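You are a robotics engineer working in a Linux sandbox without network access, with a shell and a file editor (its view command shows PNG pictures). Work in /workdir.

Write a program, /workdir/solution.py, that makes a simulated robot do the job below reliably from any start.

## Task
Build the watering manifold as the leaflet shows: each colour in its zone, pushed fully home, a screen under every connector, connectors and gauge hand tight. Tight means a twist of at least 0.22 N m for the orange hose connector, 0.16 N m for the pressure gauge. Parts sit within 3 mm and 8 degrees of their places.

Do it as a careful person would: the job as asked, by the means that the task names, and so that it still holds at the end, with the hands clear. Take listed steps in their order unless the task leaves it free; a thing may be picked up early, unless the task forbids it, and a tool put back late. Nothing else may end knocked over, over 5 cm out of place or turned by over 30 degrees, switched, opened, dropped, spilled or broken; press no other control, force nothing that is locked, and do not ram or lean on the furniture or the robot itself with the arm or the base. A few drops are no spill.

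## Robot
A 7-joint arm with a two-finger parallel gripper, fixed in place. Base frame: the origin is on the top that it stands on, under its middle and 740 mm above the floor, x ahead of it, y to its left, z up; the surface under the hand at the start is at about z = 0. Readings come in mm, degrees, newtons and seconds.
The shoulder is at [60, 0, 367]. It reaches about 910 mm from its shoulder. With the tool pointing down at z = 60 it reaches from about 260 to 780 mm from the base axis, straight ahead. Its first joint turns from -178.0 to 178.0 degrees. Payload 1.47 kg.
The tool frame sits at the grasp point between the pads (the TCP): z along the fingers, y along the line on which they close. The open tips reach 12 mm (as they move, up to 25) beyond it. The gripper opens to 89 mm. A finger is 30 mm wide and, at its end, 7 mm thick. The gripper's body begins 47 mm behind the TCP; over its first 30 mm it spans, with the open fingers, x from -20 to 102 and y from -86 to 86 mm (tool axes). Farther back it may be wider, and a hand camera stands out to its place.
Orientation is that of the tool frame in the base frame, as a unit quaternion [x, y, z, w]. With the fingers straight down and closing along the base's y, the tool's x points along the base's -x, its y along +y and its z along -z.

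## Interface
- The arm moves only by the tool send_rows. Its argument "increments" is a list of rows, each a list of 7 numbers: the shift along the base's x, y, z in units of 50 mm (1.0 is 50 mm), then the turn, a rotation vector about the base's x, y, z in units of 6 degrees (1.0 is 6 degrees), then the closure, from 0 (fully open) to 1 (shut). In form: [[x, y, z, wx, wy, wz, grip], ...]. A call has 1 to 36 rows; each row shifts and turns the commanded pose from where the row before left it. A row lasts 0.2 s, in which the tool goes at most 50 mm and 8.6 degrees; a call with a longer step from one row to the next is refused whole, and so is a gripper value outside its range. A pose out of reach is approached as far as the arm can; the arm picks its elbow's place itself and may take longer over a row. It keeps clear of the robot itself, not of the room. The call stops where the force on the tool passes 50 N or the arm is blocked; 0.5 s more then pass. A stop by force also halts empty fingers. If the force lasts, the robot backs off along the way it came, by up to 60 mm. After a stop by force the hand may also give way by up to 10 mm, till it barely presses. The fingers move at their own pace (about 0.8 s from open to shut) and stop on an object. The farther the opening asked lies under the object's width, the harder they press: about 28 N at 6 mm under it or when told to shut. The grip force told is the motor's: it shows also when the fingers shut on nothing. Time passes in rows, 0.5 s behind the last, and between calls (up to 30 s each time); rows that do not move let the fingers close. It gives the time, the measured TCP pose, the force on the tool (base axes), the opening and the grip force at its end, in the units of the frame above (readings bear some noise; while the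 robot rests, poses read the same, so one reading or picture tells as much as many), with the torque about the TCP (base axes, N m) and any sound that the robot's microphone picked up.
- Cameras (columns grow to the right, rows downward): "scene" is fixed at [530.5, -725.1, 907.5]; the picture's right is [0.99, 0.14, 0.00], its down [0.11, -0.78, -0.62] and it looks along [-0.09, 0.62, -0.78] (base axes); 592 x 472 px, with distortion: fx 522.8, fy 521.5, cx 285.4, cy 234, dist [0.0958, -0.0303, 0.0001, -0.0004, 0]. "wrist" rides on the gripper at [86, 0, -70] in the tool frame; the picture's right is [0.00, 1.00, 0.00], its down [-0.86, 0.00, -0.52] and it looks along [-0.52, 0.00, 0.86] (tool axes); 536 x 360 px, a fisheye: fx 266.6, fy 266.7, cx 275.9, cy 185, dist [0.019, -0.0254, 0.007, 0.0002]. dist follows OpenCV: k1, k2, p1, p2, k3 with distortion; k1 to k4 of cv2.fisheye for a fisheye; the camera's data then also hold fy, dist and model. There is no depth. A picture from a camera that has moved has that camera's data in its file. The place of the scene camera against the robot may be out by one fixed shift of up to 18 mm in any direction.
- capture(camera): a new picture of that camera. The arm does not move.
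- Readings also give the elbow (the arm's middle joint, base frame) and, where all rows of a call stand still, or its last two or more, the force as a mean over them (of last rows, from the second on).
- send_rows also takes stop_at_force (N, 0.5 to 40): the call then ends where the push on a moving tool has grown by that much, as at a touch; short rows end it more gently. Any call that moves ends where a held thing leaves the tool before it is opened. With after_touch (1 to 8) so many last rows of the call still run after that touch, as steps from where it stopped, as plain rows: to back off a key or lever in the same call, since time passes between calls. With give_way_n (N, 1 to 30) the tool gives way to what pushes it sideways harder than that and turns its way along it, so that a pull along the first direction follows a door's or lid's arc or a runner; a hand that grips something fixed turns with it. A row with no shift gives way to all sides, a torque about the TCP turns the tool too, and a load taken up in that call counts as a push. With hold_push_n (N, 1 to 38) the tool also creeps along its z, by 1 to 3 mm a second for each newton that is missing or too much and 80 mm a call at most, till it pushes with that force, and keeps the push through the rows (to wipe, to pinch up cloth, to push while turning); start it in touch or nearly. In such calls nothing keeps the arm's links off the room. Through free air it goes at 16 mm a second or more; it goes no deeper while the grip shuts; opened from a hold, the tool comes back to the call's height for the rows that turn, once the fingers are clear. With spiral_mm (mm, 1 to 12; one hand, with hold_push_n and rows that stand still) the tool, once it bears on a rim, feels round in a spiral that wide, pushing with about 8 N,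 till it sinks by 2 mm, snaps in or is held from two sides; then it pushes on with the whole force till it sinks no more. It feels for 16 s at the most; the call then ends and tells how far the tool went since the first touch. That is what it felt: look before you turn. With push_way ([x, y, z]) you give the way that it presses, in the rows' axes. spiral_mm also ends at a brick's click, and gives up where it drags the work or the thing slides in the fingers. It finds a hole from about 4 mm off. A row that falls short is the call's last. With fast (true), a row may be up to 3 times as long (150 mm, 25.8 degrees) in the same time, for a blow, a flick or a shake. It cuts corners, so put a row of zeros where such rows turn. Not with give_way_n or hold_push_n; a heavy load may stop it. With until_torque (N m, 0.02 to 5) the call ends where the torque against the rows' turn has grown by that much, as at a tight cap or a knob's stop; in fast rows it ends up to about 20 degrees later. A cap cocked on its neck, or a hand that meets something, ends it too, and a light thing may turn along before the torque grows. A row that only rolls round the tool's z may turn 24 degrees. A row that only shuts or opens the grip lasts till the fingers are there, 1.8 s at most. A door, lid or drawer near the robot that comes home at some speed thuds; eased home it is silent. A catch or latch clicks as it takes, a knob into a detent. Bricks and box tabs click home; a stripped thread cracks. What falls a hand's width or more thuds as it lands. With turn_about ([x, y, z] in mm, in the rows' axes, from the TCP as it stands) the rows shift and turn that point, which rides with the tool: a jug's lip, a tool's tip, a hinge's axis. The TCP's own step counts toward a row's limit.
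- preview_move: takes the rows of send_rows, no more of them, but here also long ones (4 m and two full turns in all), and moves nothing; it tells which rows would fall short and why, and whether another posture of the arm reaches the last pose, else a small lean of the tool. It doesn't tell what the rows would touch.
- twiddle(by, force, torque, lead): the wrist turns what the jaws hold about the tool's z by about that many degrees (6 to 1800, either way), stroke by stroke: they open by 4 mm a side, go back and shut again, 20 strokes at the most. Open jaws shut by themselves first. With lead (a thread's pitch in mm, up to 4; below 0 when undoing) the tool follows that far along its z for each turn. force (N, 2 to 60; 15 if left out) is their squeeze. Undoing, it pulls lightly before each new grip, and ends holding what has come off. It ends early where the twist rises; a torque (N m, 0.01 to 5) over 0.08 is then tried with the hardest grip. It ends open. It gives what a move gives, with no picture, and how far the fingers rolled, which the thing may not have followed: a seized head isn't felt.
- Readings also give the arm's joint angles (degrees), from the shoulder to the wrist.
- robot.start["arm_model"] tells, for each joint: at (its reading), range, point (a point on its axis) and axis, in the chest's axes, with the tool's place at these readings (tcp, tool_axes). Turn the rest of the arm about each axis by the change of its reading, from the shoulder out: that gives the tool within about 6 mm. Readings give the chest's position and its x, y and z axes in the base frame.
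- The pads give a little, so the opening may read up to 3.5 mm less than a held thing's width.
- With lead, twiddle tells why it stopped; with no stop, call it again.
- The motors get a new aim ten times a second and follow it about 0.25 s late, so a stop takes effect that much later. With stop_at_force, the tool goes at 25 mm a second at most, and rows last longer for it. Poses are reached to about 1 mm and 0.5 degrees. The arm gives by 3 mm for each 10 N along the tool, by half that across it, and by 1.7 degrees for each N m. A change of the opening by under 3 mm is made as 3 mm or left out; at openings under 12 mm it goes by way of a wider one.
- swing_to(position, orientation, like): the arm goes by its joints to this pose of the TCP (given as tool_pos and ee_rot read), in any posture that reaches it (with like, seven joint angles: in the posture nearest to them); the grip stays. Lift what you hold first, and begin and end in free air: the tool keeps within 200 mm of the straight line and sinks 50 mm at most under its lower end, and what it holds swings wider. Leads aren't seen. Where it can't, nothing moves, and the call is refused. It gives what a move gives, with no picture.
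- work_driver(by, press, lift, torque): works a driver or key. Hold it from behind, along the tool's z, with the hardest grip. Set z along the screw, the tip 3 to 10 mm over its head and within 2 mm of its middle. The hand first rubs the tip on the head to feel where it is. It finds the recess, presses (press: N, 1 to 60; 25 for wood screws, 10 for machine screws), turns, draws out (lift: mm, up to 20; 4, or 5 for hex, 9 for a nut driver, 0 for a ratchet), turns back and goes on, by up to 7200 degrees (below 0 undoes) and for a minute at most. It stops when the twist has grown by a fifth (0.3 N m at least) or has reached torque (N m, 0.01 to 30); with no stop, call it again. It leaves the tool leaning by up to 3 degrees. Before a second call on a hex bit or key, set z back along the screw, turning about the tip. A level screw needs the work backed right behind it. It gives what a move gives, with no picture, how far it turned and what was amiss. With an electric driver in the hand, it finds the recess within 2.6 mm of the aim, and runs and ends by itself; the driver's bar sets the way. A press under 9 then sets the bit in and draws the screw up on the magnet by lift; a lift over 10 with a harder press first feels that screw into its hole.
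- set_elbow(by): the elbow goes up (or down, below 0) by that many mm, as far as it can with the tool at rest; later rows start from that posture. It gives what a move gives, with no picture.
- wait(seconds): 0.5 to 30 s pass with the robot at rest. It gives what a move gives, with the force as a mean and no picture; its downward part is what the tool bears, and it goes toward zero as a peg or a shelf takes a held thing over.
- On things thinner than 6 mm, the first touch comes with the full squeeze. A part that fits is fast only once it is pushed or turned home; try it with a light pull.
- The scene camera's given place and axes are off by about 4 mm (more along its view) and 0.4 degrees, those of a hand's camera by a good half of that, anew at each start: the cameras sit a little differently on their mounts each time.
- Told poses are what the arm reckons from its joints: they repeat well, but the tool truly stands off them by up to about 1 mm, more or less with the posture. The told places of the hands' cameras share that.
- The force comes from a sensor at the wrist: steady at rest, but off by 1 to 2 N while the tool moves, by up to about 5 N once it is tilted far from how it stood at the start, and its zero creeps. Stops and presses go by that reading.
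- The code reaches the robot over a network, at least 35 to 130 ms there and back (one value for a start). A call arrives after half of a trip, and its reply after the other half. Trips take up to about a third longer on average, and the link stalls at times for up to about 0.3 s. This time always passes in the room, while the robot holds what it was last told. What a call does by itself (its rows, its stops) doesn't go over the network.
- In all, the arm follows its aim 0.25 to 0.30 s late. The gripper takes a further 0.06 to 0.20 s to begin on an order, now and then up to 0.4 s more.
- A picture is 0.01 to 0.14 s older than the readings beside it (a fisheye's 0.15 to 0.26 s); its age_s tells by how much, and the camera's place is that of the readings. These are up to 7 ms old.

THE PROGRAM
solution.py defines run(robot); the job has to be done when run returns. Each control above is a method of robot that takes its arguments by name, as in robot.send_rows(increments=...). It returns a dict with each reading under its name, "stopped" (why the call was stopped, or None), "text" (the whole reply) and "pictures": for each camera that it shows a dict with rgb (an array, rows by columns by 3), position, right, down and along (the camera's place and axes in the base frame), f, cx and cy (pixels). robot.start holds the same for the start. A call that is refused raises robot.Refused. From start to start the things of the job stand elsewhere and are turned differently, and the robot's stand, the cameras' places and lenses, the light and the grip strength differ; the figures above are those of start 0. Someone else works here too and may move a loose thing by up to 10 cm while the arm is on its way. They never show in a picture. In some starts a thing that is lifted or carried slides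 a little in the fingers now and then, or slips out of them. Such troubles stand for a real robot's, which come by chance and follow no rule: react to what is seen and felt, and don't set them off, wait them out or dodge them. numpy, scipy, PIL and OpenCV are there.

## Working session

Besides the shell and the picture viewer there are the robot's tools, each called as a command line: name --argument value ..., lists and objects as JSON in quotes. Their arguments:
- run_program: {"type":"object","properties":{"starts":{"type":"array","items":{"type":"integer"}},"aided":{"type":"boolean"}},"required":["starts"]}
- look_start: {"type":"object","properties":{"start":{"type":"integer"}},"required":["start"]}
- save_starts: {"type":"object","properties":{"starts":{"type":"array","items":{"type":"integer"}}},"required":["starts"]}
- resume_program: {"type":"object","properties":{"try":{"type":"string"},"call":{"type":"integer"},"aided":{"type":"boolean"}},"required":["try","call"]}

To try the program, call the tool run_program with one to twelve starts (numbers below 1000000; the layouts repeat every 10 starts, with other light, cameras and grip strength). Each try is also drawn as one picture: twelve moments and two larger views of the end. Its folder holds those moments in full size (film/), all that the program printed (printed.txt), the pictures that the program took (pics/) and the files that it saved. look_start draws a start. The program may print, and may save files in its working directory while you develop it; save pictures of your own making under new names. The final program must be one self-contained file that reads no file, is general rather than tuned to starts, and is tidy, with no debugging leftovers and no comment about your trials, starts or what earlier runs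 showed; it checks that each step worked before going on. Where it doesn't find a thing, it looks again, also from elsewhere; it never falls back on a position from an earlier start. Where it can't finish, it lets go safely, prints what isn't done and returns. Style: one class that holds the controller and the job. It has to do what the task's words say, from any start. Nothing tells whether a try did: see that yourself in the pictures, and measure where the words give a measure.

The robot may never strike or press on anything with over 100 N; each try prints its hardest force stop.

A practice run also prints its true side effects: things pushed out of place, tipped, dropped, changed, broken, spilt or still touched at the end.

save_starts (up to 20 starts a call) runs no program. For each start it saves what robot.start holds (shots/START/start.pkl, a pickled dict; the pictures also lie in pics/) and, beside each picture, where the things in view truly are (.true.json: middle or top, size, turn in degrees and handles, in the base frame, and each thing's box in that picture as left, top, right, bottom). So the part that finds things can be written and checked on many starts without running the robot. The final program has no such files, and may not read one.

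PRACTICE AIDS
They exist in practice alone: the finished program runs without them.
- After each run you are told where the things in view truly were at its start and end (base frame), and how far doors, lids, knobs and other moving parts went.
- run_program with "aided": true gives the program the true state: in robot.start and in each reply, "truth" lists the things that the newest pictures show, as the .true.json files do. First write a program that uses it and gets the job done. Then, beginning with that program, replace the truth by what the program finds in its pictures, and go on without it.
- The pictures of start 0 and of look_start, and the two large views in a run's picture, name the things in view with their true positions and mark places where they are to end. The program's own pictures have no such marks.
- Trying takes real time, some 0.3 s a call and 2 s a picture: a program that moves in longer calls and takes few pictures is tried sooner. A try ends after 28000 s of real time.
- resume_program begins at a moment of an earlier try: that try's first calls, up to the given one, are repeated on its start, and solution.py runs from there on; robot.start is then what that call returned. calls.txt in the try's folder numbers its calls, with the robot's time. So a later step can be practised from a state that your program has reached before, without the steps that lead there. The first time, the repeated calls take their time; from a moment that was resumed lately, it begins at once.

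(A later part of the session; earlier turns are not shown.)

```bash
cd /workdir; cat src/00_head.py src/05_const.py src/08_init.py src/10_arm.py src/20_move.py
```

```text
"""Builds the three-zone watering manifold: gauge and risers, valves, screens, connectors.

Lengths are in mm and angles in degrees. A pose is a 4 x 4 matrix in the base frame.
A part's own z axis runs from its lower end to its upper end, as it is to be fitted;
a valve's x axis points to its handle. The manifold's frame lies on the table under
its middle: x from zone 1 to the gauge, y away from the labels, z up.
"""
from types import SimpleNamespace

import cv2
import numpy as np
from scipy.optimize import least_squares
from scipy.sparse.csgraph import dijkstra
from scipy.spatial.transform import Rotation

X, Y, Z = np.eye(3)


def unit(v):
    v = np.asarray(v, float)
    return v / np.maximum(np.linalg.norm(v, axis=-1, keepdims=True), 1e-9)


def shift(x=0.0, y=0.0, z=0.0):
    """The pose of a shift; arrays give arrays of poses, here and below."""
    place = np.stack(np.broadcast_arrays(x, y, z), -1)
    pose = np.zeros(place.shape[:-1] + (4, 4)) + np.eye(4)
    pose[..., :3, 3] = place
    return pose


def turn(axis, degrees=1.0):
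    spin = np.asarray(axis, float) * np.asarray(degrees, float)[..., None]
    pose = np.zeros(spin.shape[:-1] + (4, 4)) + np.eye(4)
    pose[..., :3, :3] = Rotation.from_rotvec(spin.reshape(-1, 3), degrees=True).as_matrix().reshape(spin.shape + (3,))
    return pose


def moved(pose, centre, twists):
    """A pose after shifts, and turns about a centre, given as (..., 6)."""
    twists = np.asarray(twists, float)
    return shift(*np.moveaxis(centre + twists[..., :3], -1, 0)) @ turn(twists[..., 3:]) @ shift(*-centre) @ pose


def apply(pose, points):
    points = np.asarray(points, float)
    return points @ np.swapaxes(pose[..., :3, :3], -1, -2) + (pose[..., :3, 3] if points.ndim == 1 else pose[..., None, :3, 3])


def inverse(pose):
    return np.linalg.inv(pose)


def angle(a, b):
    return np.degrees(np.arccos(np.clip(np.sum(unit(a) * unit(b), axis=-1), -1, 1)))


def heading(v):
    return np.degrees(np.arctan2(v[1], v[0]))


def wrap(degrees):
    return (degrees + 180) % 360 - 180


def grid(*ranges):
    """All combinations of the values, as one flat array for each range."""
    return [a.ravel() for a in np.meshgrid(*ranges, indexing="ij")]


def hand(place, azimuth, lean=0.0):
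    """Tool pose at a place: fingers down, or leaning to point along the azimuth, the camera behind them."""
    return shift(*place) @ turn(Z, azimuth) @ turn(Y, 180 - np.asarray(lean))


class Setback(Exception):
    """A step did not work out; it may be tried again."""


class Builder:
    """The controller and the job."""

    FULL_GAP = 88.8
    # Balls that enclose the arm's links with all joints at zero: link, centre from the chest, radius.
    ARM_BALLS = [(1, 60, 0, -90, 60), (1, 60, 0, -10, 62),
                 (2, 60, 70, 10, 65), (2, 60, 65, 100, 65), (2, 60, 30, 180, 70), (3, 80, 5, 260, 65),
                 (4, 112, 20, 293, 60), (4, 112, -70, 293, 62), (4, 45, -70, 365, 65), (4, 35, 0, 385, 58),
                 (4, 35, 0, 445, 54), (5, 35, -5, 495, 52), (5, 35, -60, 565, 42), (5, 35, -48, 635, 52),
                 (5, 35, 15, 635, 52), (6, -41, 0, 632, 52), (6, -41, 0, 685, 46)]
    # The same for the gripper's body and its camera, in the tool frame.
    HAND_BALLS = [(0, 0, -170, 46), (0, -12, -135, 41), (0, 12, -135, 41), (2, -22, -100, 37), (2, 22, -100, 37),
                  (4, -32, -66, 26), (4, 0, -66, 26), (4, 32, -66, 26), (-36, 0, -88, 24), (-36, 0, -104, 24),
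                  (92, 0, -76, 24), (66, 0, -96, 13), (48, 0, -110, 13)]

    PORTS = (-120, -40, 40, 120)  # x of the three zones and of the gauge's port
    RIM = 72.0  # height of their mouths
    LABEL_Y, LABEL_Z = -36.0, 15.2
    LEAFLET_LEAN = 26.8
    BENCH = ((-240, 50), (-240, -200), (0, -210), (210, -200), (210, 50), (0, 60))  # spots to look at
    RISERS = {"white": 62, "grey": 76, "purple": 90}  # with their lengths, in the order of the zones
    # How far each part goes into what is under it: when home, while in the fingers, and at the least before it is let go or turned.
    FITS = {"riser": SimpleNamespace(home=19, held=17, least=11), "valve": SimpleNamespace(home=19, held=15, least=10),
            "screen": SimpleNamespace(home=15.8, held=8, least=5), "connector": SimpleNamespace(home=12.7, held=10, least=3),
            "gauge": SimpleNamespace(home=10.5, held=8, least=1.2)}
    # The parts that are screwed on: the twist that counts as tight, and the most turns that it can take to seat them.
    THREADS = {"gauge": SimpleNamespace(tight=0.16, turns=7), "connector": SimpleNamespace(tight=0.22, turns=4)}
    VALVES = ("red", "blue", "green")
    # Strong colours: hue, its tolerance and least strength, in the plane of log(R/G) and log(B/G).
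    HUES = {"red": (-10, 22, 0.4), "orange": (-53, 16, 0.52), "green": (-144, 30, 0.28),
            "blue": (132, 25, 0.33), "purple": (57, 28, 0.22)}
    COLOURS = (*HUES, "white", "grey", "pale", "black", "dark", "wood", None)
    CHANNELS = np.array([[0.2, 0.2, 0.2], [1, -1, 0], [0.5, 0.5, -1]], np.float32).T  # lightness and two contrasts of colour

    def __init__(self, robot):
        self.robot, self.random = robot, np.random.default_rng(0)
        self.learn_arm()
        self.learn_shapes()
        self.loose, self.fitted = [], []
        self.held = self.in_hand = self.width = None  # the part in the fingers, its pose in the tool frame, its width
        self.retreat = None  # where the hand draws back to, while it is among things
        self.tops = {}  # for risers that have been tried the wrong way up: where their upper ends point
        self.misses = []  # poses of the tool at which a grasp failed
        self.heard = ""
        self.note(robot.start)
        self.aim, self.closure = self.pose.copy(), float(np.clip(1 - self.gap / self.FULL_GAP, 0, 1))
        self.camera = inverse(self.pose) @ self.view(robot.start["pictures"]["wrist"]).told
        self.mount = np.eye(4)  # how the hand's camera truly sits, against its told place
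        self.manifold = self.leaflet = None

    # ---------------------------------------------------------------- the arm's geometry

    def learn_arm(self):
        """Takes the joints' axes, and the tool's pose, back to where all joints read zero."""
        model = self.robot.start["arm_model"]
        chest = shift(*self.robot.start["chest position"])
        points, axes = apply(chest, model["point"]), unit(model["axis"])
        tool = shift(*apply(chest, model["tcp"]))
        tool[:3, :3] = Rotation.from_matrix(np.array(model["tool_axes"]).T).as_matrix()
        for j in range(6, -1, -1):
            undo = shift(*points[j]) @ turn(axes[j], -model["at"][j]) @ shift(*-points[j])
            points[j:], axes[j:], tool = apply(undo, points[j:]), axes[j:] @ undo[:3, :3].T, undo @ tool
        self.joint_points, self.joint_axes, self.tool_at_zero = points, axes, tool
        self.low, self.high = np.array(model["range"], float).T
        balls = np.array(self.ARM_BALLS, float)
        self.ball_link, self.ball_radius = balls[:, 0].astype(int) - 1, balls[:, 4]
        self.ball_centre = apply(chest, balls[:, 1:4])

    def links(self, joints):
        """For postures (n, 7): how each link has moved (n, 7, 4, 4), and the tool's poses."""
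        a = np.radians(joints)[:, :, None, None]
        cross = np.cross(np.eye(3), self.joint_axes[:, None, :])
        moves = np.zeros((len(joints), 7, 4, 4))
        moves[..., :3, :3] = np.eye(3) + np.sin(a) * cross + (1 - np.cos(a)) * (cross @ cross)
        moves[..., :3, 3] = self.joint_points - (moves[..., :3, :3] @ self.joint_points[..., None])[..., 0]
        moves[..., 3, 3] = 1
        for j in range(1, 7):
            moves[:, j] = moves[:, j - 1] @ moves[:, j]
        return moves, moves[:, 6] @ self.tool_at_zero

    def jacobian(self, moves, tools):
        """The tool's shift (in units of 300 mm) and turn for a turn of each joint."""
        axes = (moves[..., :3, :3] @ self.joint_axes[..., None])[..., 0]
        points = (moves[..., :3, :3] @ self.joint_points[..., None])[..., 0] + moves[..., :3, 3]
        return np.concatenate([np.cross(axes, tools[:, None, :3, 3] - points) / 300, axes], 2).transpose(0, 2, 1)

    def solve(self, poses, seeds, steps=40, settle=True):
        """Postures near the seeds that reach the poses, and which of them do."""
        joints = np.array(seeds, float)
        middle, half = (self.low + self.high) / 2, (self.high - self.low) / 2
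        for step in range(steps + 1):
            moves, tools = self.links(joints)
            error = np.hstack([(poses[:, :3, 3] - tools[:, :3, 3]) / 300,
                               Rotation.from_matrix(poses[:, :3, :3] @ tools[:, :3, :3].transpose(0, 2, 1)).as_rotvec()])
            if step == steps:
                return joints, np.abs(error).max(1) < 1e-3
            jac = self.jacobian(moves, tools)
            drift = -0.25 * ((joints - middle) / half) ** 7 * (settle and step < steps - 6)
            error = error / np.maximum(1, 2 * np.linalg.norm(error, axis=1, keepdims=True))
            wanted = error[..., None] - jac @ drift[..., None]
            change = jac.transpose(0, 2, 1) @ np.linalg.solve(jac @ jac.transpose(0, 2, 1) + 1e-3 * np.eye(6), wanted)
            change = np.degrees(change[..., 0] + drift)
            change /= np.maximum(1, np.abs(change).max(1, keepdims=True) / 30)
            joints = np.clip(joints + change, self.low + 2, self.high - 2)

    def spare_reach(self, tools):
        """How much longer the arm is than it has to be for each pose of the tool."""
        shoulder, elbow, wrist = self.joint_points[[1, 3, 5]]
        aside, _, behind = apply(inverse(self.tool_at_zero), wrist)
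        x, y, z = np.moveaxis(((shoulder - tools[..., None, :3, 3]) @ tools[..., :3, :3])[..., 0, :], -1, 0)
        return np.linalg.norm(elbow - shoulder) + np.linalg.norm(wrist - elbow) - np.hypot(np.hypot(x, y) - abs(aside), z - behind)

    @staticmethod
    def tip(gap):
        """How far the fingertips reach beyond the TCP at an opening."""
        return np.sqrt(55 ** 2 - (gap / 2 - 9) ** 2) - 29.9

    def finger_balls(self, gap):
        """Balls that fill the two fingers and their knuckles, in the tool frame."""
        tip, side = self.tip(gap), gap / 2
        balls = [(x, side + r, tip - back, r) for back, r in ((3.5, 3.5), (11, 4), (20, 4.5), (30, 5.5))
                 for x in np.linspace(r - 15, 15 - r, 4)]
        balls += [(x, side + out, tip - 1, 1) for x in (-14, 14) for out in (1, 6)]
        balls += [(x, side + out, tip - back, 11) for out, back in ((14, 44), (27, 60)) for x in (-5, 5)]
        balls += [(0, (side + 61) / 2 + 8, (tip - 152) / 2, 16)]
        balls = np.array(balls, float)
        return np.vstack([balls, balls * [1, -1, 1, 1]])

    @staticmethod
    def solid(pose, half, radius=0.0):
        """A box about a pose, widened by a radius around its z axis: so also a cylinder."""
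        return np.r_[inverse(pose)[:3].ravel(), half, radius]

    @staticmethod
    def distance(centres, radii, solids, most=60.0):
        """Least distance, up to a most, of sets of balls (n, m, 3) from the solids, for each set."""
        def gaps(points, solid):
            place = solid[:12].reshape(3, 4)
            out = np.abs(place[:, :3] @ points + place[:, 3:]) - solid[12:15, None]
            wide = np.hypot(np.maximum(out[0], 0), np.maximum(out[1], 0)) + np.minimum(np.maximum(out[0], out[1]), 0)
            wide -= solid[15]
            return np.hypot(np.maximum(wide, 0), np.maximum(out[2], 0)) + np.minimum(np.maximum(wide, out[2]), 0)

        centres, nearest = centres.astype(np.float32), np.full(len(centres), most)
        middles = centres.mean(1)
        spans = (np.linalg.norm(centres - middles[:, None], axis=2) + radii).max(1)
        for solid in np.asarray(solids, np.float32):
            near = gaps(middles.T, solid) - spans < nearest
            if near.any():
                apart = gaps(centres[near].reshape(-1, 3).T, solid).reshape(near.sum(), -1) - radii
                nearest[near] = np.minimum(nearest[near], apart.min(1))
        return nearest

    def hand_room(self, poses, balls, solids, most=60.0):
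        """Least distance from the solids of balls that ride with the tool, at each pose."""
        groups = np.sign(balls[:, 1]) * (balls[:, 3] < 12) * (1 + (balls[:, 3] > 6))
        rooms = [self.distance(apply(poses.reshape(-1, 4, 4), balls[groups == k, :3]), balls[groups == k, 3], solids, most)
                 for k in np.unique(groups)]
        return np.min(rooms, 0).reshape(poses.shape[:-2])

    def arm_balls(self, joints):
        """The centres of the arm's balls, and the tool's pose, in each posture."""
        moves, tools = self.links(joints)
        moves = moves[:, self.ball_link]
        return (moves[..., :3, :3] @ self.ball_centre[..., None])[..., 0] + moves[..., :3, 3], tools

    def arm_room(self, joints, solids):
        """Least distance of the arm from the solids and from itself, in each posture."""
        arm, tools = self.arm_balls(joints)
        room = self.distance(arm[:, 3:], self.ball_radius[3:], solids)
        body = np.array(self.HAND_BALLS + [(0, -50, -30, 30), (0, 50, -30, 30)], float)
        centres = apply(tools, body[:, :3])
        for far, radii, near in ((centres, body[:, 3], slice(0, 12)), (arm[:, 12:], self.ball_radius[12:], slice(0, 5))):
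            apart = np.linalg.norm(far[:, :, None] - arm[:, None, near], axis=3) - radii[:, None] - self.ball_radius[near]
            room = np.minimum(room, apart.min((1, 2)) + 10)
        return room


    # ---------------------------------------------------------------- moving

    def note(self, reply):
        """Keeps the readings of a reply."""
        self.reply = reply
        self.pose = shift(*reply["tool_pos"])
        self.pose[:3, :3] = Rotation.from_quat(reply["ee_rot"]).as_matrix()
        self.joints = np.array(reply["joint angles"], float)
        self.force = np.array(reply["contact_force"], float)
        self.twist = reply["torque"][2]
        self.gap = reply["finger_gap"]
        self.heard += str(reply.get("heard", ""))
        if self.held is not None and (self.gap < 4 or "left the tool" in str(reply["stopped"])):
            kind, self.held, self.aim = self.held.kind, None, self.pose.copy()
            raise Setback(f"the {kind} slipped out of the fingers")
        return reply

    def send(self, rows, **options):
        """Sends rows of (shift in mm, turn in degrees); tells why they were stopped, if they were."""
        rows = np.asarray(rows, float).reshape(-1, 6)
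        for first in range(0, len(rows), 36):
            part = rows[first:first + 36]
            increments = [[*(row[:3] / 50).tolist(), *(row[3:] / 6).tolist(), self.closure] for row in part]
            reply = self.note(self.robot.send_rows(increments=increments, **options))
            for row in part:
                place = self.aim[:3, 3] + row[:3]
                self.aim = turn(row[3:]) @ self.aim
                self.aim[:3, 3] = place
            if reply["stopped"] or options.keys() - {"stop_at_force"} or np.abs(self.aim - self.pose).max() > 4:
                self.aim = self.pose.copy()
            if reply["stopped"]:
                return reply["stopped"]
        return None

    @staticmethod
    def between(start, end):
        """The shift and turn from one pose to another."""
        spin = Rotation.from_matrix(end[:3, :3] @ start[:3, :3].T).as_rotvec(degrees=True)
        return np.r_[end[:3, 3] - start[:3, 3], spin]

    def line(self, *poses, step=35.0, **options):
        """Straight moves through the poses."""
        rows, last = [], self.aim
        for pose in poses:
            change = self.between(last, pose)
            count = int(max(np.linalg.norm(change[:3]) / step, np.linalg.norm(change[3:]) / min(7.5, step))) + 1
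            rows += [change / count] * count
            last = pose
        return self.send(rows, **options)

    def glide(self, *poses, step=35.0):
        """Straight moves through free air."""
        stopped = self.line(*poses, step=step)
        if stopped:
            raise Setback(stopped)

    def trim(self, pose):
        """Takes up what the arm is left short of a pose that it was sent to."""
        for _ in range(2):
            change = self.between(self.pose, pose)
            if np.linalg.norm(change[:3]) < 0.45 and np.linalg.norm(change[3:]) < 0.35:
                break
            self.send([np.clip(change, -4, 4)])
        self.aim = pose

    def open_to(self, gap):
        closure = float(np.clip(1 - gap / self.FULL_GAP, 0, 1))
        if closure != self.closure:
            self.closure = closure
            self.send(np.zeros((3, 6)))

    def riding(self, gap=None):
        """Balls for all that rides with the tool: body, fingers and the held part."""
        balls = [self.HAND_BALLS, self.finger_balls(self.gap if gap is None else gap)]
        if self.held is not None and gap is None:
            balls.append(self.part_balls(self.held.kind, self.in_hand))
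        return np.vstack(balls)

    def follow(self, joints, ways):
        """The postures (n, m, 7) that the arm goes through along ways of poses (n, m, 4, 4), and which work."""
        track, good = [], np.ones(len(joints), bool)
        for k in range(ways.shape[1]):
            ahead, reached = self.solve(ways[:, k], joints, steps=6, settle=False)
            good &= reached & (np.abs(ahead - joints).max(1) < 25)
            joints = ahead
            track.append(joints)
        return np.stack(track, 1), good

    def strain(self, joints):
        """How awkward postures are: near the joints' limits, near a singularity, or twisted."""
        margin = np.minimum(joints - self.low, self.high - joints)
        least = np.linalg.svd(self.jacobian(*self.links(joints)), compute_uv=False)[:, -1]
        return ((np.maximum(0, 30 - margin) / 12) ** 2).sum(1) + (np.maximum(0, 0.25 - least) / 0.09) ** 2 \
            + (joints[:, 2] / 80) ** 2 + (joints[:, 4] / 130) ** 4 + (np.minimum(0, joints[:, 1] + 30) / 40) ** 2

    def choose(self, ways, costs, start=None, count=40):
        """Of ways (n, m, 4, 4) that suit the hand, the one that suits the arm best: cost, index, first posture."""
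        start = self.joints if start is None else start
        solids, best = self.solids(), None
        order = np.argsort(costs)
        order = order[np.isfinite(np.asarray(costs)[order])]
        for first in range(0, min(len(order), 12 * count), count):
            if best is not None and best[0] < costs[order[first]] + 2.5:
                break
            index = np.repeat(order[first:first + count], 12)
            wrist = ways[index, 0, :3, 3] - 250 * ways[index, 0, :3, 2] - self.joint_points[0]
            seeds = self.random.normal([0, 10, 0, 115, 0, 45, 0], [10, 20, 30, 20, 55, 45, 90], (len(index), 7))
            seeds[:, 0] += heading(wrist.T) - 0.7 * seeds[:, 2]
            seeds[::12] = start
            joints, good = self.solve(ways[index, 0], np.clip(seeds, self.low + 15, self.high - 15))
            index, joints = index[good], joints[good]
            if not len(index):
                continue
            track, good = self.follow(joints, ways[index])
            flat = track.reshape(-1, 7)
            room = self.arm_room(flat, solids).reshape(len(index), -1).min(1)
            total = np.asarray(costs)[index] + self.strain(flat).reshape(len(index), -1).max(1) \
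                + (np.maximum(0, 50 - room) / 20) ** 2 + np.linalg.norm(joints - start, axis=1) / 200
            total[~good | (room < 10)] = np.inf
            k = np.argmin(total)
            if np.isfinite(total[k]) and (best is None or total[k] < best[0]):
                best = total[k], index[k], joints[k]
        return best

    def go(self, ways, costs):
        """Swings to the start of the best of the ways, and returns that way."""
        best = self.choose(ways, costs) or self.choose(ways, costs) or self.choose(ways, costs)  # it tries postures at random
        if best is None:
            raise Setback("the arm cannot get there")
        self.travel(best[2])
        return ways[best[1]]

    def route(self, goal):
        """Postures to swing through on the way to a goal, clear of all that is known."""
        solids, balls = self.solids(), self.riding()

        def room(joints):
            return np.minimum(self.arm_room(joints, solids), self.hand_room(self.links(joints)[1], balls, solids))

        ends = np.array([self.joints, goal])
        end_room, end_tools = room(ends), self.links(ends)[1]

        def clear(a, b, margin=40):
            joints = a + np.linspace(0, 1, int(np.abs(b - a).max() / 3) + 3)[:, None] * (b - a)
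            away = np.abs(joints[:, None] - ends).max(2)
            return np.all(room(joints) >= np.minimum(margin, (end_room - 3 + margin / 80 * away).min(1)))

        if clear(*ends):
            return [goal]
        lifted = np.array([shift(z=z) @ tool for z in (60, 130, 220) for tool in end_tools])
        lifted = self.solve(lifted, np.tile(ends, (3, 1)), steps=15)[0]
        for spread, margin in ((15, 40), (30, 40), (55, 30), (20, 20), (40, 15), (60, 15)):
            picks = self.random.integers(0, 3, (2, 70))
            mix = self.random.random((70, 1))
            nodes = mix * lifted[2 * picks[0]] + (1 - mix) * lifted[2 * picks[1] + 1]
            nodes[20:] += self.random.normal(0, spread, (50, 7))
            nodes = np.clip(nodes, self.low + 22, self.high - 22)
            close_by = np.clip(ends[picks[0, :20] % 2] + self.random.normal(0, spread / 3, (20, 7)), self.low + 8, self.high - 8)
            nodes = np.vstack([nodes[self.strain(nodes) < 8], close_by[:20 * (margin < 40)]])
            nodes = np.vstack([ends, lifted, nodes[room(nodes) > margin + 10]])
            cost = np.linalg.norm(nodes[:, None] - nodes, axis=2) + 30
            checked = {}
            for _ in range(400):
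                length, before = dijkstra(cost, indices=1, return_predecessors=True)
                if not np.isfinite(length[0]):
                    break
                path = [0]
                while path[-1] != 1:
                    path.append(before[path[-1]])
                for a, b in zip(path, path[1:]):
                    if (a, b) not in checked:
                        checked[a, b] = checked[b, a] = clear(nodes[a], nodes[b], margin)
                    if not checked[a, b]:
                        cost[a, b] = cost[b, a] = 0
                        break
                else:
                    return list(nodes[path[1:]])
        raise Setback("no clear way for the arm")

    def travel(self, goal):
        """Swings the arm to a posture, and plans anew if it ends up in another one."""
        for _ in range(5):
            if all(self.swing_in_legs(posture) for posture in self.route(goal)):
                return
        raise Setback("the arm does not take the planned posture")

    def swing_in_legs(self, posture, depth=0):
        """Goes straight in the joints, in legs over which the tool neither bows out nor sinks far."""
        start, share = self.joints, np.linspace(0, 1, 9)[:, None]
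        path = self.links(start + share * (posture - start))[1][:, :3, 3]
        bow = np.linalg.norm(path - path[0] - share * (path[-1] - path[0]), axis=1).max()
        sink = min(path[0, 2], path[-1, 2]) - path[:, 2].min()
        if np.abs(posture - start).max() < 110 and bow < 120 and sink < 25:
            try:
                return self.swing(posture)
            except self.robot.Refused:
                pass
        return depth < 4 and all(self.swing_in_legs(part, depth + 1) for part in ((start + posture) / 2, posture))

    def swing(self, posture):
        tool = self.links(posture[None])[1][0]
        reply = self.note(self.robot.swing_to(position=tool[:3, 3].tolist(), like=posture.tolist(),
                                              orientation=Rotation.from_matrix(tool[:3, :3]).as_quat().tolist()))
        self.aim = self.pose.copy() if reply["stopped"] else tool
        if reply["stopped"]:
            raise Setback(reply["stopped"])
        return np.abs(self.joints - posture).max() < 20
```

```bash
cd /workdir; cat src/25_shapes.py src/30_see.py
```

```text
    # ---------------------------------------------------------------- the things

    def shape(self, colour, height, bodies, grips, tilts, rolls=(0,)):
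        """A kind of thing made of round bodies, each with the x of its axis and a profile.

        A profile runs from the middle below, up the wall, to the middle on top, as (radius, height,
        colour of the next stretch). Grips are stretches (from, to, radius) that the pads can hold.
        The thing can rest at each of the tilts, rolled about its axis by any of the rolls.
        """
        skin, cylinders, profiles = [], [], []
        for x, profile in bodies:
            corners = np.array([p[:2] for p in profile], float)
            colours = np.array([self.COLOURS.index(p[2]) for p in profile[:-1]])
            normals = unit(np.diff(corners, axis=0))[:, ::-1] * [1, -1]
            profiles.append(SimpleNamespace(x=x, corners=corners, colours=colours, normals=normals))
            for a, b, (out, up), paint in zip(corners, corners[1:], normals, colours):
                area = np.pi * (a[0] + b[0]) * np.linalg.norm(b - a)
                count = max(int(area / (1.1 * corners[:, 0].max() + 6)), 8)
                r, s = (a + (np.arange(count)[:, None] + 0.5) / count * (b - a)).T
                cos, sin = np.cos(2.39996 * np.arange(count)), np.sin(2.39996 * np.arange(count))
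                skin.append(np.stack(np.broadcast_arrays(x + r * cos, r * sin, s, out * cos, out * sin, up,
                                                         area * r / r.sum(), paint), 1))
                steps = np.linspace(a, b, int(abs(b[0] - a[0]) / 2) + 2) if b[1] > a[1] else []
                cylinders += [(x, p[1], q[1], max(p[0], q[0])) for p, q in zip(steps, steps[1:])]
        skin = np.vstack(skin)
        main = profiles[0]
        return SimpleNamespace(points=skin[:, :3], normals=skin[:, 3:6], areas=skin[:, 6], colours=skin[:, 7].astype(int),
                               colour=self.COLOURS.index(colour), height=height, profiles=profiles, cylinders=cylinders, grips=grips, tilts=tilts, rolls=rolls,
                               length=main.corners[-1, 1], radius=main.corners[:, 0].max(),
                               middle=np.average(skin[:, :3], 0, skin[:, 6]) * Z)

    def learn_shapes(self):
        shapes = self.shapes = {}
        for c, length in self.RISERS.items():
            tube = [(0, 0, None), (10.7, 0, c), (13.2, 0, c), (13.2, length, c), (10.7, length, None), (0, length, None)]
            shapes[c + " riser"] = self.shape(c, 13, [(0, tube)], [(0, length, 13.3)], (90, 0))
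        for c in self.VALVES:
            body = [(0, 0, None), (14.3, 0, c), (16.8, 0, c), (16.8, 19, c), (19.3, 26.7, c), (19.3, 40.3, c),
                    (14.4, 52.3, c), (12.7, 52.3, c), (12.7, 65.8, c), (9, 65.8, None), (0, 65.8, None)]
            handle = [(0, 18.3, "black"), (4.7, 18.3, "black"), (4.7, 50.4, "black"), (0, 50.4, None)]
            shapes[c + " valve"] = self.shape(c, 18, [(0, body), (29.5, handle)], [(0, 19, 16.8), (25, 42, 19.4), (53, 66, 13)],
                                              (90, 0, 180), (60, 100, 140, 180, 220, 260, 300))
            shapes[c + " valve"].cylinders.append((21.5, 28, 40.6, 6.3))  # the handle's stem
        c = "orange"
        nut = [(0, 0, None), (13, 0, c), (15.8, 0, c), (16.5, 1, c), (16.5, 15.4, c), (9.9, 17.3, c), (9.9, 22.2, c),
               (7.7, 22.2, c), (7.7, 39, c), (6.8, 40.1, c), (4.2, 40.1, None), (0, 40.1, None)]
        shapes["connector"] = self.shape(c, 15, [(0, nut)], [(0, 15.5, 17.3), (23, 40, 8)], (0, 90, 111, 180))
        cone = [(0, 0, None), (3.6, 0, None), (7.7, 15.8, "red"), (12.2, 15.8, "red"), (12.2, 18.2, "red"),
                (7, 18.2, "black"), (0, 18.2, None)]
        shapes["screen"] = self.shape("red", 17, [(0, cone)], [(13, 18, 12.4), (2, 11, 6.5)], (0, 61, 180))
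        c = "dark"
        case = [(0, 0, None), (6.5, 0, None), (6.5, 11, None), (8, 11, None), (8, 22.2, c), (23.7, 22.2, c), (23.7, 38, c),
                (24.9, 39, c), (24.9, 42.5, c), (22.9, 42.5, "pale"), (0, 42.5, None)]
        shapes["gauge"] = self.shape(c, 30, [(0, case)], [(22, 42.5, 24.7)], (0, 52, 90, 180))

    def rest(self, shape, tilt, roll=0.0):
        """The pose of a thing that rests at a tilt with its middle over the origin."""
        pose = turn(Y, tilt) @ turn(Z, roll) @ shift(*-shape.middle)
        return shift(z=-self.lowest(shape, pose)) @ pose

    @staticmethod
    def lowest(shape, pose):
        level = np.hypot(pose[2, 0], pose[2, 1])
        return min((pose[2, 3] + pose[2, 0] * p.x + pose[2, 2] * p.corners[:, 1] - level * p.corners[:, 0]).min()
                   for p in shape.profiles)

    def part_solids(self, kind, pose):
        return [self.solid(pose @ shift(x, 0, (low + high) / 2), (0, 0, (high - low) / 2), radius)
                for x, low, high, radius in self.shapes[kind].cylinders]

    def part_balls(self, kind, pose):
        """Balls that fill a part."""
        return np.array([[*apply(pose, (x, 0, s)), radius] for x, low, high, radius in self.shapes[kind].cylinders
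                         for s in np.linspace(low, high, int((high - low) / radius) + 3)[1:-1]])

    def fixtures(self):
        """What stands on the bench besides the parts and may hide them, as solids."""
        at, solid = self.manifold, self.solid
        things = [solid(at @ shift(z=35) @ turn(Y, 90), (0, 0, 187), 18.5)]
        things += [solid(at @ shift(x, 0, self.RIM / 2), (0, 0, self.RIM / 2), 17.5) for x in self.PORTS]
        things += [solid(at @ shift(x, self.LABEL_Y, 14), (31, 11, 1.2)) for x in self.PORTS]
        things += [solid(at @ shift(x, -120, 12.5), (0, 0, 12.5), 10.5) for x in (-100, -50, 0, 80)]
        leaflet = (at @ shift(0, 131), 240) if self.leaflet is None else (self.leaflet, 212)
        for foot, half in (leaflet, (at @ shift(-760, 150), 245)):  # the leaflet, and a chart like it
            things.append(solid(foot @ turn(X, -self.LEAFLET_LEAN) @ shift(0, 3, 148), (half, 4, 150)))
            things.append(solid(foot @ shift(0, 100), (half, 96, 3)))
        return things + self.stand()

    def stand(self):
        """The robot's own plate, pedestal, pole and column."""
        return [self.solid(shift(0, 52, 85), (137, 185, 16)), self.solid(shift(z=35), (0, 0, 35), 135),
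                self.solid(shift(-90, 180, 500), (0, 0, 500), 40), self.solid(shift(60, 0, 170), (0, 0, 70), 60)]

    def solids(self, *without):
        """All that the arm keeps clear of: table, wall, boards, tubes, what lies off the table, fixtures and parts."""
        if self.manifold is None:
            return self.stand() + [self.solid(shift(z=-500), (3e3, 3e3, 700))]
        at, solid = self.manifold, self.solid
        things = [solid(at @ shift(z=-500), (3e3, 3e3, 500)), solid(at @ shift(0, 850), (3e3, 500, 3e3)),
                  solid(at @ shift(0, 0, 7.5), (186, 51, 7.5)), solid(at @ shift(0, -120, 3), (136, 26, 3)),
                  solid(at @ shift(-390, 22, 6), (53, 175, 7)), solid(at @ shift(-770, 0, 38), (295, 150, 38)),
                  solid(at @ shift(1295), (1e3, 1e3, 2)), solid(at @ shift(1420), (1e3, 1e3, 45))]
        for part in self.loose + self.fitted:
            if not any(part is other for other in without):
                things += self.part_solids(part.kind, part.pose)
        return things + self.fixtures()

    # ---------------------------------------------------------------- seeing

    def view(self, picture, mount=np.eye(4)):
        """A picture with its camera, and for each colour how surely (-1 to 1) each pixel has it."""
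        told = shift(*picture["position"])
        told[:3, :3] = Rotation.from_matrix(np.array([picture[k] for k in ("right", "down", "along")]).T).as_matrix()
        rgb = np.asarray(picture["rgb"], np.float32)[..., :3]
        log = np.log(cv2.GaussianBlur(rgb, (0, 0), 0.6) + 8)
        tint = np.dstack([log[..., 0] - log[..., 1], log[..., 2] - log[..., 1], log.mean(2)])
        wood = np.array([0.16, -0.28, 4.95])
        for within in (0.15, 0.1, 0.07, 0.07):
            like = tint[::3, ::3][(np.linalg.norm(tint[::3, ::3, :2] - wood[:2], axis=2) < within) & (tint[::3, ::3, 2] > 4)]
            wood = np.median(like, 0) if len(like) > 300 else wood
        u, v, light = np.moveaxis(tint - (wood - [0.15, -0.28, 0]).astype(np.float32), 2, 0)
        strength, hue = np.hypot(u, v), np.degrees(np.arctan2(v, u))
        maps = [np.minimum((strength - least) / 0.1, (within - np.abs(wrap(hue - centre))) / 6)
                for centre, within, least in self.HUES.values()]
        plain = np.maximum(0.18 - strength, 0.16 - np.hypot(u - 0.04, v + 0.06)) / 0.05  # the table tints what stands on it
        black = np.maximum(np.minimum(plain, (-0.5 - light) / 0.15), np.minimum((-0.85 - light) / 0.15, (0.45 - strength) / 0.1))
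        pale = np.minimum(plain, (light + 0.99) / 0.15)
        maps += [np.minimum(plain, (light + 0.25) / 0.2), np.minimum(pale, (0.05 - light) / 0.15), pale,
                 black, np.maximum(black, np.minimum((0.3 - strength) / 0.05, (-0.15 - light) / 0.15)),
                 (0.17 - np.hypot(u - 0.17, v + 0.33)) / 0.05, np.zeros_like(u)]
        colours = np.clip(maps, -1, 1)
        colours[:, [0, -1]] = colours[:, :, [0, -1]] = 0
        return SimpleNamespace(rgb=rgb, colours=colours, told=told, pose=told @ mount, lens=picture,
                               hidden=np.pad(np.zeros(np.subtract(u.shape, 2), bool), 1, constant_values=True))

    def look(self):
        """A picture from the hand at rest."""
        self.note(self.robot.wait(seconds=0.5))
        view = self.view(self.robot.capture(camera="wrist")["pictures"]["wrist"], self.mount)
        view.tool, view.gap, view.joints = self.pose, self.gap, self.joints
        return view

    @staticmethod
    def project(view, points):
        lens, k = view.lens, view.lens["dist"]
        q = (points - view.pose[:3, 3]) @ view.pose[:3, :3]
        r = np.hypot(q[..., 0], q[..., 1]) + 1e-9
        off_axis = np.arctan2(r, q[..., 2])
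        if lens["model"] == "fisheye":
            t, k = np.minimum(off_axis, 1.5), k[::-1]
        else:
            t, k = np.tan(np.minimum(off_axis, 0.85)), [k[4], k[1], k[0]]
        return q[..., :2] * (t * np.polyval([*k, 1], t * t) / r)[..., None] * [lens["f"], lens["fy"]] + [lens["cx"], lens["cy"]]

    @staticmethod
    def cells(view, pixels):
        """The rows and columns of pixels, kept inside the picture."""
        height, width = view.hidden.shape
        return np.clip(pixels[..., 1] + 0.5, 0, height - 1).astype(int), np.clip(pixels[..., 0] + 0.5, 0, width - 1).astype(int)

    def hide(self, view, bench=True, margin=2):
        """Leaves out of a view the robot and, with bench, all but the bare table and the loose parts."""
        around = np.radians(np.arange(0, 360, 15))
        ring = np.stack([np.cos(around), np.sin(around), 0 * around], 1)
        square = np.clip(ring * np.sqrt(2), -1, 1)
        arm = np.c_[self.arm_balls(view.joints[None])[0][0], self.ball_radius][:12]
        fingers = np.vstack([self.finger_balls(view.gap), self.HAND_BALLS[5:8]])
        mask = np.zeros(view.hidden.shape, np.uint8)
        outlines = []
        if bench:
            for beyond, height in ((0, 0), (45, 20)):
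                table = apply(self.manifold, square * [328 + beyond, 365 + beyond, 0] + [-38, -68, height])
                mask = cv2.fillPoly(np.ones_like(mask), [self.project(view, table).round().astype(np.int32)], 0)
                view.colours[len(self.HUES):, mask > 0] = 0  # the floor and the tubes are grey and white too
            for solid in self.fixtures() + [s for part in self.fitted for s in self.part_solids(part.kind, part.pose)]:
                points = square * solid[12:15] + ring * solid[15] + np.linspace(-1, 1, 7)[:, None, None] * solid[14] * Z
                outlines.append(apply(inverse(np.r_[solid[:12], 0, 0, 0, 1].reshape(4, 4)), points.reshape(-1, 3)))
        for *centre, radius in np.vstack([arm, np.c_[apply(view.tool, fingers[:, :3]), fingers[:, 3] + margin]]):
            outlines.append(centre + radius * np.vstack([ring, ring[:, [2, 0, 1]], ring[:, [1, 2, 0]]]))
        for points in outlines:
            if angle(points - view.pose[:3, 3], view.pose[:3, 2]).min() < 75:
                cv2.fillConvexPoly(mask, cv2.convexHull(self.project(view, points).round().astype(np.int32)), 1)
        view.hidden |= cv2.dilate(mask, np.ones((3, 3))).astype(bool) | (view.rgb.max(2) < 4)
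        view.colours[:, view.hidden] = 0
        return view

    def cover(self, shape, poses, views):
        """For each pose: the area over which the views show the thing's colours less that over
        which they show others, and the area in sight."""
        shown = in_sight = 0
        points = shape.points
        for view in views:
            rays = unit((view.pose[:3, 3] - poses[:, None, :3, 3]) @ poses[:, :3, :3] - points)
            areas = np.maximum((rays * shape.normals).sum(2), 0) * shape.areas
            for body in shape.profiles if len(shape.profiles) > 1 else []:  # one body may hide the other
                along = ((body.x * X - points) * rays)[..., :2].sum(2) / (1.0001 - rays[..., 2] ** 2)
                areas[(along > 0) & self.within(body, points + along[..., None] * rays, -0.5)] = 0
            rows, columns = self.cells(view, self.project(view, apply(poses, points)))
            shown += (areas * view.colours[shape.colours, rows, columns]).sum(1)
            in_sight += (areas * ~view.hidden[rows, columns] * (shape.colours < len(self.COLOURS) - 1)).sum(1)
        return shown / len(views), in_sight / len(views)

    def search(self, shape, poses, views, freedoms):
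        """The pose that suits the views best, by trying the poses and ever smaller moves of the best."""
        for scale in (1, 0.7, 0.45, 0.3, 0.15, 0.08):
            best = poses[np.argsort(-self.cover(shape, poses, views)[0])[:2 + int(6 * scale)]]
            poses = [moved(pose, apply(pose, shape.middle), self.random.normal(0, scale, (22, len(freedoms(pose)))) @ freedoms(pose))
                     for pose in best]
            poses = np.vstack([best, *poses])
        return poses[np.argmax(self.cover(shape, poses, views)[0])]

    def likeness(self, shape, pose, views):
        """How well (1 at best) the views show the thing there, and no more of its colour around it."""
        shown, area = self.cover(shape, pose[None], views)
        spill = []
        for view in views:
            inner, outer = (cv2.fillConvexPoly(np.zeros(view.hidden.shape, np.uint8), cv2.convexHull(
                self.project(view, apply(pose, shape.points + grow * shape.normals)).round().astype(np.int32)), 1)
                for grow in (2.5, 10))
            spill += [0, *view.colours[shape.colour][(outer > inner) & ~view.hidden].clip(0)]
        return float(shown[0] / (area[0] + shape.areas.sum() / 60) - 1.5 * np.mean(spill))

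    @staticmethod
    def within(body, points, margin):
        return np.hypot(points[..., 0] - body.x, points[..., 1]) < np.interp(points[..., 2], *body.corners.T[::-1], -99, -99) + margin

    def outline(self, shape, eye):
        """Points on the edges of a thing as seen from an eye in its frame, the edges' directions and colours."""
        found = []
        for body in shape.profiles:
            ex, ey, ez = eye - body.x * X
            toward, away = np.arctan2(ey, ex), np.hypot(ex, ey)
            for k, ((r, s), (out, up), colour) in enumerate(zip(body.corners, body.normals, body.colours)):
                if r > 0:  # the ring between two stretches, where they part in colour or one faces away
                    around = np.linspace(0, 2 * np.pi, int(2.5 * r) + 8, endpoint=False)
                    before, after = (n[0] * (away * np.cos(around - toward) - r) + n[1] * (ez - s) > 0 for n in body.normals[k - 1:k + 1])
                    keep = (before != after) | (before & (colour != body.colours[k - 1]))
                    colours = np.where(before & after, min(colour, body.colours[k - 1]), np.where(after, colour, body.colours[k - 1]))
                    cos, sin = np.cos(around), np.sin(around)
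                    found.append(np.stack(np.broadcast_arrays(body.x + r * cos, r * sin, s, -sin, cos, 0, colours), 1)[keep])
                rise = body.corners[k + 1] - body.corners[k]
                side = (r - up / out * (ez - s)) / (away + 1e-9) if out > 0.3 else 1
                if abs(side) < 1:  # the two lines along which the wall turns away
                    r, s = (body.corners[k] + np.linspace(0, 1, int(rise[1] / 2.5) + 3)[1:-1, None] * rise).T
                    for around in toward + np.arccos(side) * np.array([1, -1]):
                        cos, sin = np.cos(around), np.sin(around)
                        found.append(np.stack(np.broadcast_arrays(body.x + r * cos, r * sin, s, -up * cos, -up * sin, out, colour), 1))
        found = np.vstack(found)
        sight = found[:, None, :3] + unit(eye - found[:, None, :3]) * np.geomspace(1, 60, 14)[:, None]
        for body in shape.profiles:
            clear = ~self.within(body, sight, -0.3).any(1)
            found, sight = found[clear], sight[clear]
        return found[:, :3], found[:, 3:6], found[:, 6].astype(int)

    def edges(self, view, points, directions, colours, reach, channels):
        """Looks across each point's edge for the steepest change: its pixel, the way across, and a weight."""
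        pixels = self.project(view, points)
        across = unit(self.project(view, points + 0.1 * directions) - pixels)[:, ::-1] * [1, -1]
        steps = np.arange(-reach - 1.5, reach + 1.6, 0.5)
        strips = (pixels[:, None] + steps[:, None] * across[:, None]).astype(np.float32)
        values = cv2.remap(view.rgb, strips[..., 0], strips[..., 1], cv2.INTER_LINEAR) @ channels
        slope = np.linalg.norm(values[:, 4:] - values[:, :-4], axis=2)
        peaks = (slope[:, 1:-1] >= np.maximum(slope[:, :-2], slope[:, 2:])) * slope[:, 1:-1] * np.exp(-0.5 * (steps[3:-3] / reach) ** 2)
        best = peaks.argmax(1)
        before, top, after = (slope[np.arange(len(best)), best + k] for k in range(3))
        offset = steps[3:-3][best] + np.clip(0.25 * (after - before) / (2 * top - before - after + 1e-6), -0.3, 0.3)
        pixels = pixels + offset[:, None] * across
        beside = self.cells(view, pixels[:, None] + np.array([-2.5, -1.5, 1.5, 2.5])[:, None] * across[:, None])
        valid = (view.colours[(colours[:, None], *beside)].max(1) > 0) & ~view.hidden[beside].any(1)
        return pixels, across, valid * np.clip((peaks.max(1) - 8) / 25, 0, 1)

    def adjust(self, pixels_of, edges, start, tolerance):
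        """The parameters, each about 1 in size, that put the model's pixels on the edges found."""
        found, across, weight = (np.concatenate(column) for column in zip(*edges))

        def misfit(x):
            error = weight * ((pixels_of(x) - found) * across).sum(1) / tolerance
            return np.r_[0.6 * error / np.sqrt(1 + error ** 2 / 4), x]

        return least_squares(misfit, start, method="lm", x_scale=0.1, max_nfev=12 * len(start) + 12, xtol=1e-4).x

    def refine(self, shape, pose, views, freedoms):
        """Fits the thing's outline to the edges in the views, moving it by the freedoms (k, 6) alone."""
        centre, x = apply(pose, shape.middle), np.zeros(len(freedoms))
        for reach in (4, 3, 2, 1.5):
            now = moved(pose, centre, x @ freedoms)
            lines = [self.outline(shape, apply(inverse(now), view.pose[:3, 3])) for view in views]
            edges = [self.edges(view, apply(now, points), directions @ now[:3, :3].T, colours, reach, self.CHANNELS)
                     for view, (points, directions, colours) in zip(views, lines)]

            def pixels_of(x):
                trial = moved(pose, centre, x @ freedoms)
                return np.vstack([self.project(view, apply(trial, line[0])) for view, line in zip(views, lines)])

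            x = self.adjust(pixels_of, edges, x, reach / 5)
        return moved(pose, centre, x @ freedoms)

    def on_edges(self, shape, poses, view):
        """For each of some poses close to the first: the share of the thing's outline that runs along edges in the view."""
        image = cv2.GaussianBlur(np.sqrt(view.rgb) * 20, (0, 0), 0.8) @ self.CHANNELS
        slope = np.gradient(image, axis=1) + 1j * np.gradient(image, axis=0)
        grain = (slope ** 2).sum(2) / ((np.abs(slope) ** 2).sum(2) + 9) * ~view.hidden
        grain = cv2.GaussianBlur(grain.real, (0, 0), 1) + 1j * cv2.GaussianBlur(grain.imag, (0, 0), 1)
        points, directions, _ = self.outline(shape, apply(inverse(poses[0]), view.pose[:3, 3]))
        pixels = self.project(view, apply(poses, points))
        along = unit(self.project(view, apply(poses[0], points + 0.1 * directions)) - pixels[0]) @ [1, -1j]
        return -(grain[self.cells(view, pixels)] * along ** 2).real.mean(1)

    def peaks(self, views, colours, frame, reach, size, count):
        """Places on the level of a frame, within reach of its origin, where the views show most of the colours."""
        step = max(size / 4, reach / 300)
        along = np.arange(-reach, reach, step)
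        points = apply(frame, np.stack([*grid(along, along), np.zeros(len(along) ** 2)], 1))
        total = weights = 0
        for view in views:
            cells = self.cells(view, self.project(view, points))
            weight = ~view.hidden[cells] / ((points - view.pose[:3, 3]) ** 2).sum(1) ** 2
            total += weight * view.colours[colours].max(0)[cells].clip(0)
            weights += weight
        share = cv2.GaussianBlur((total / (weights + 1e-20)).reshape(len(along), -1), (0, 0), size / step / 2)
        top = ((share >= cv2.dilate(share, np.ones((9, 9)))) & (share > 0.08)).ravel()
        return points[top][np.argsort(-share.ravel()[top])[:count]]
```

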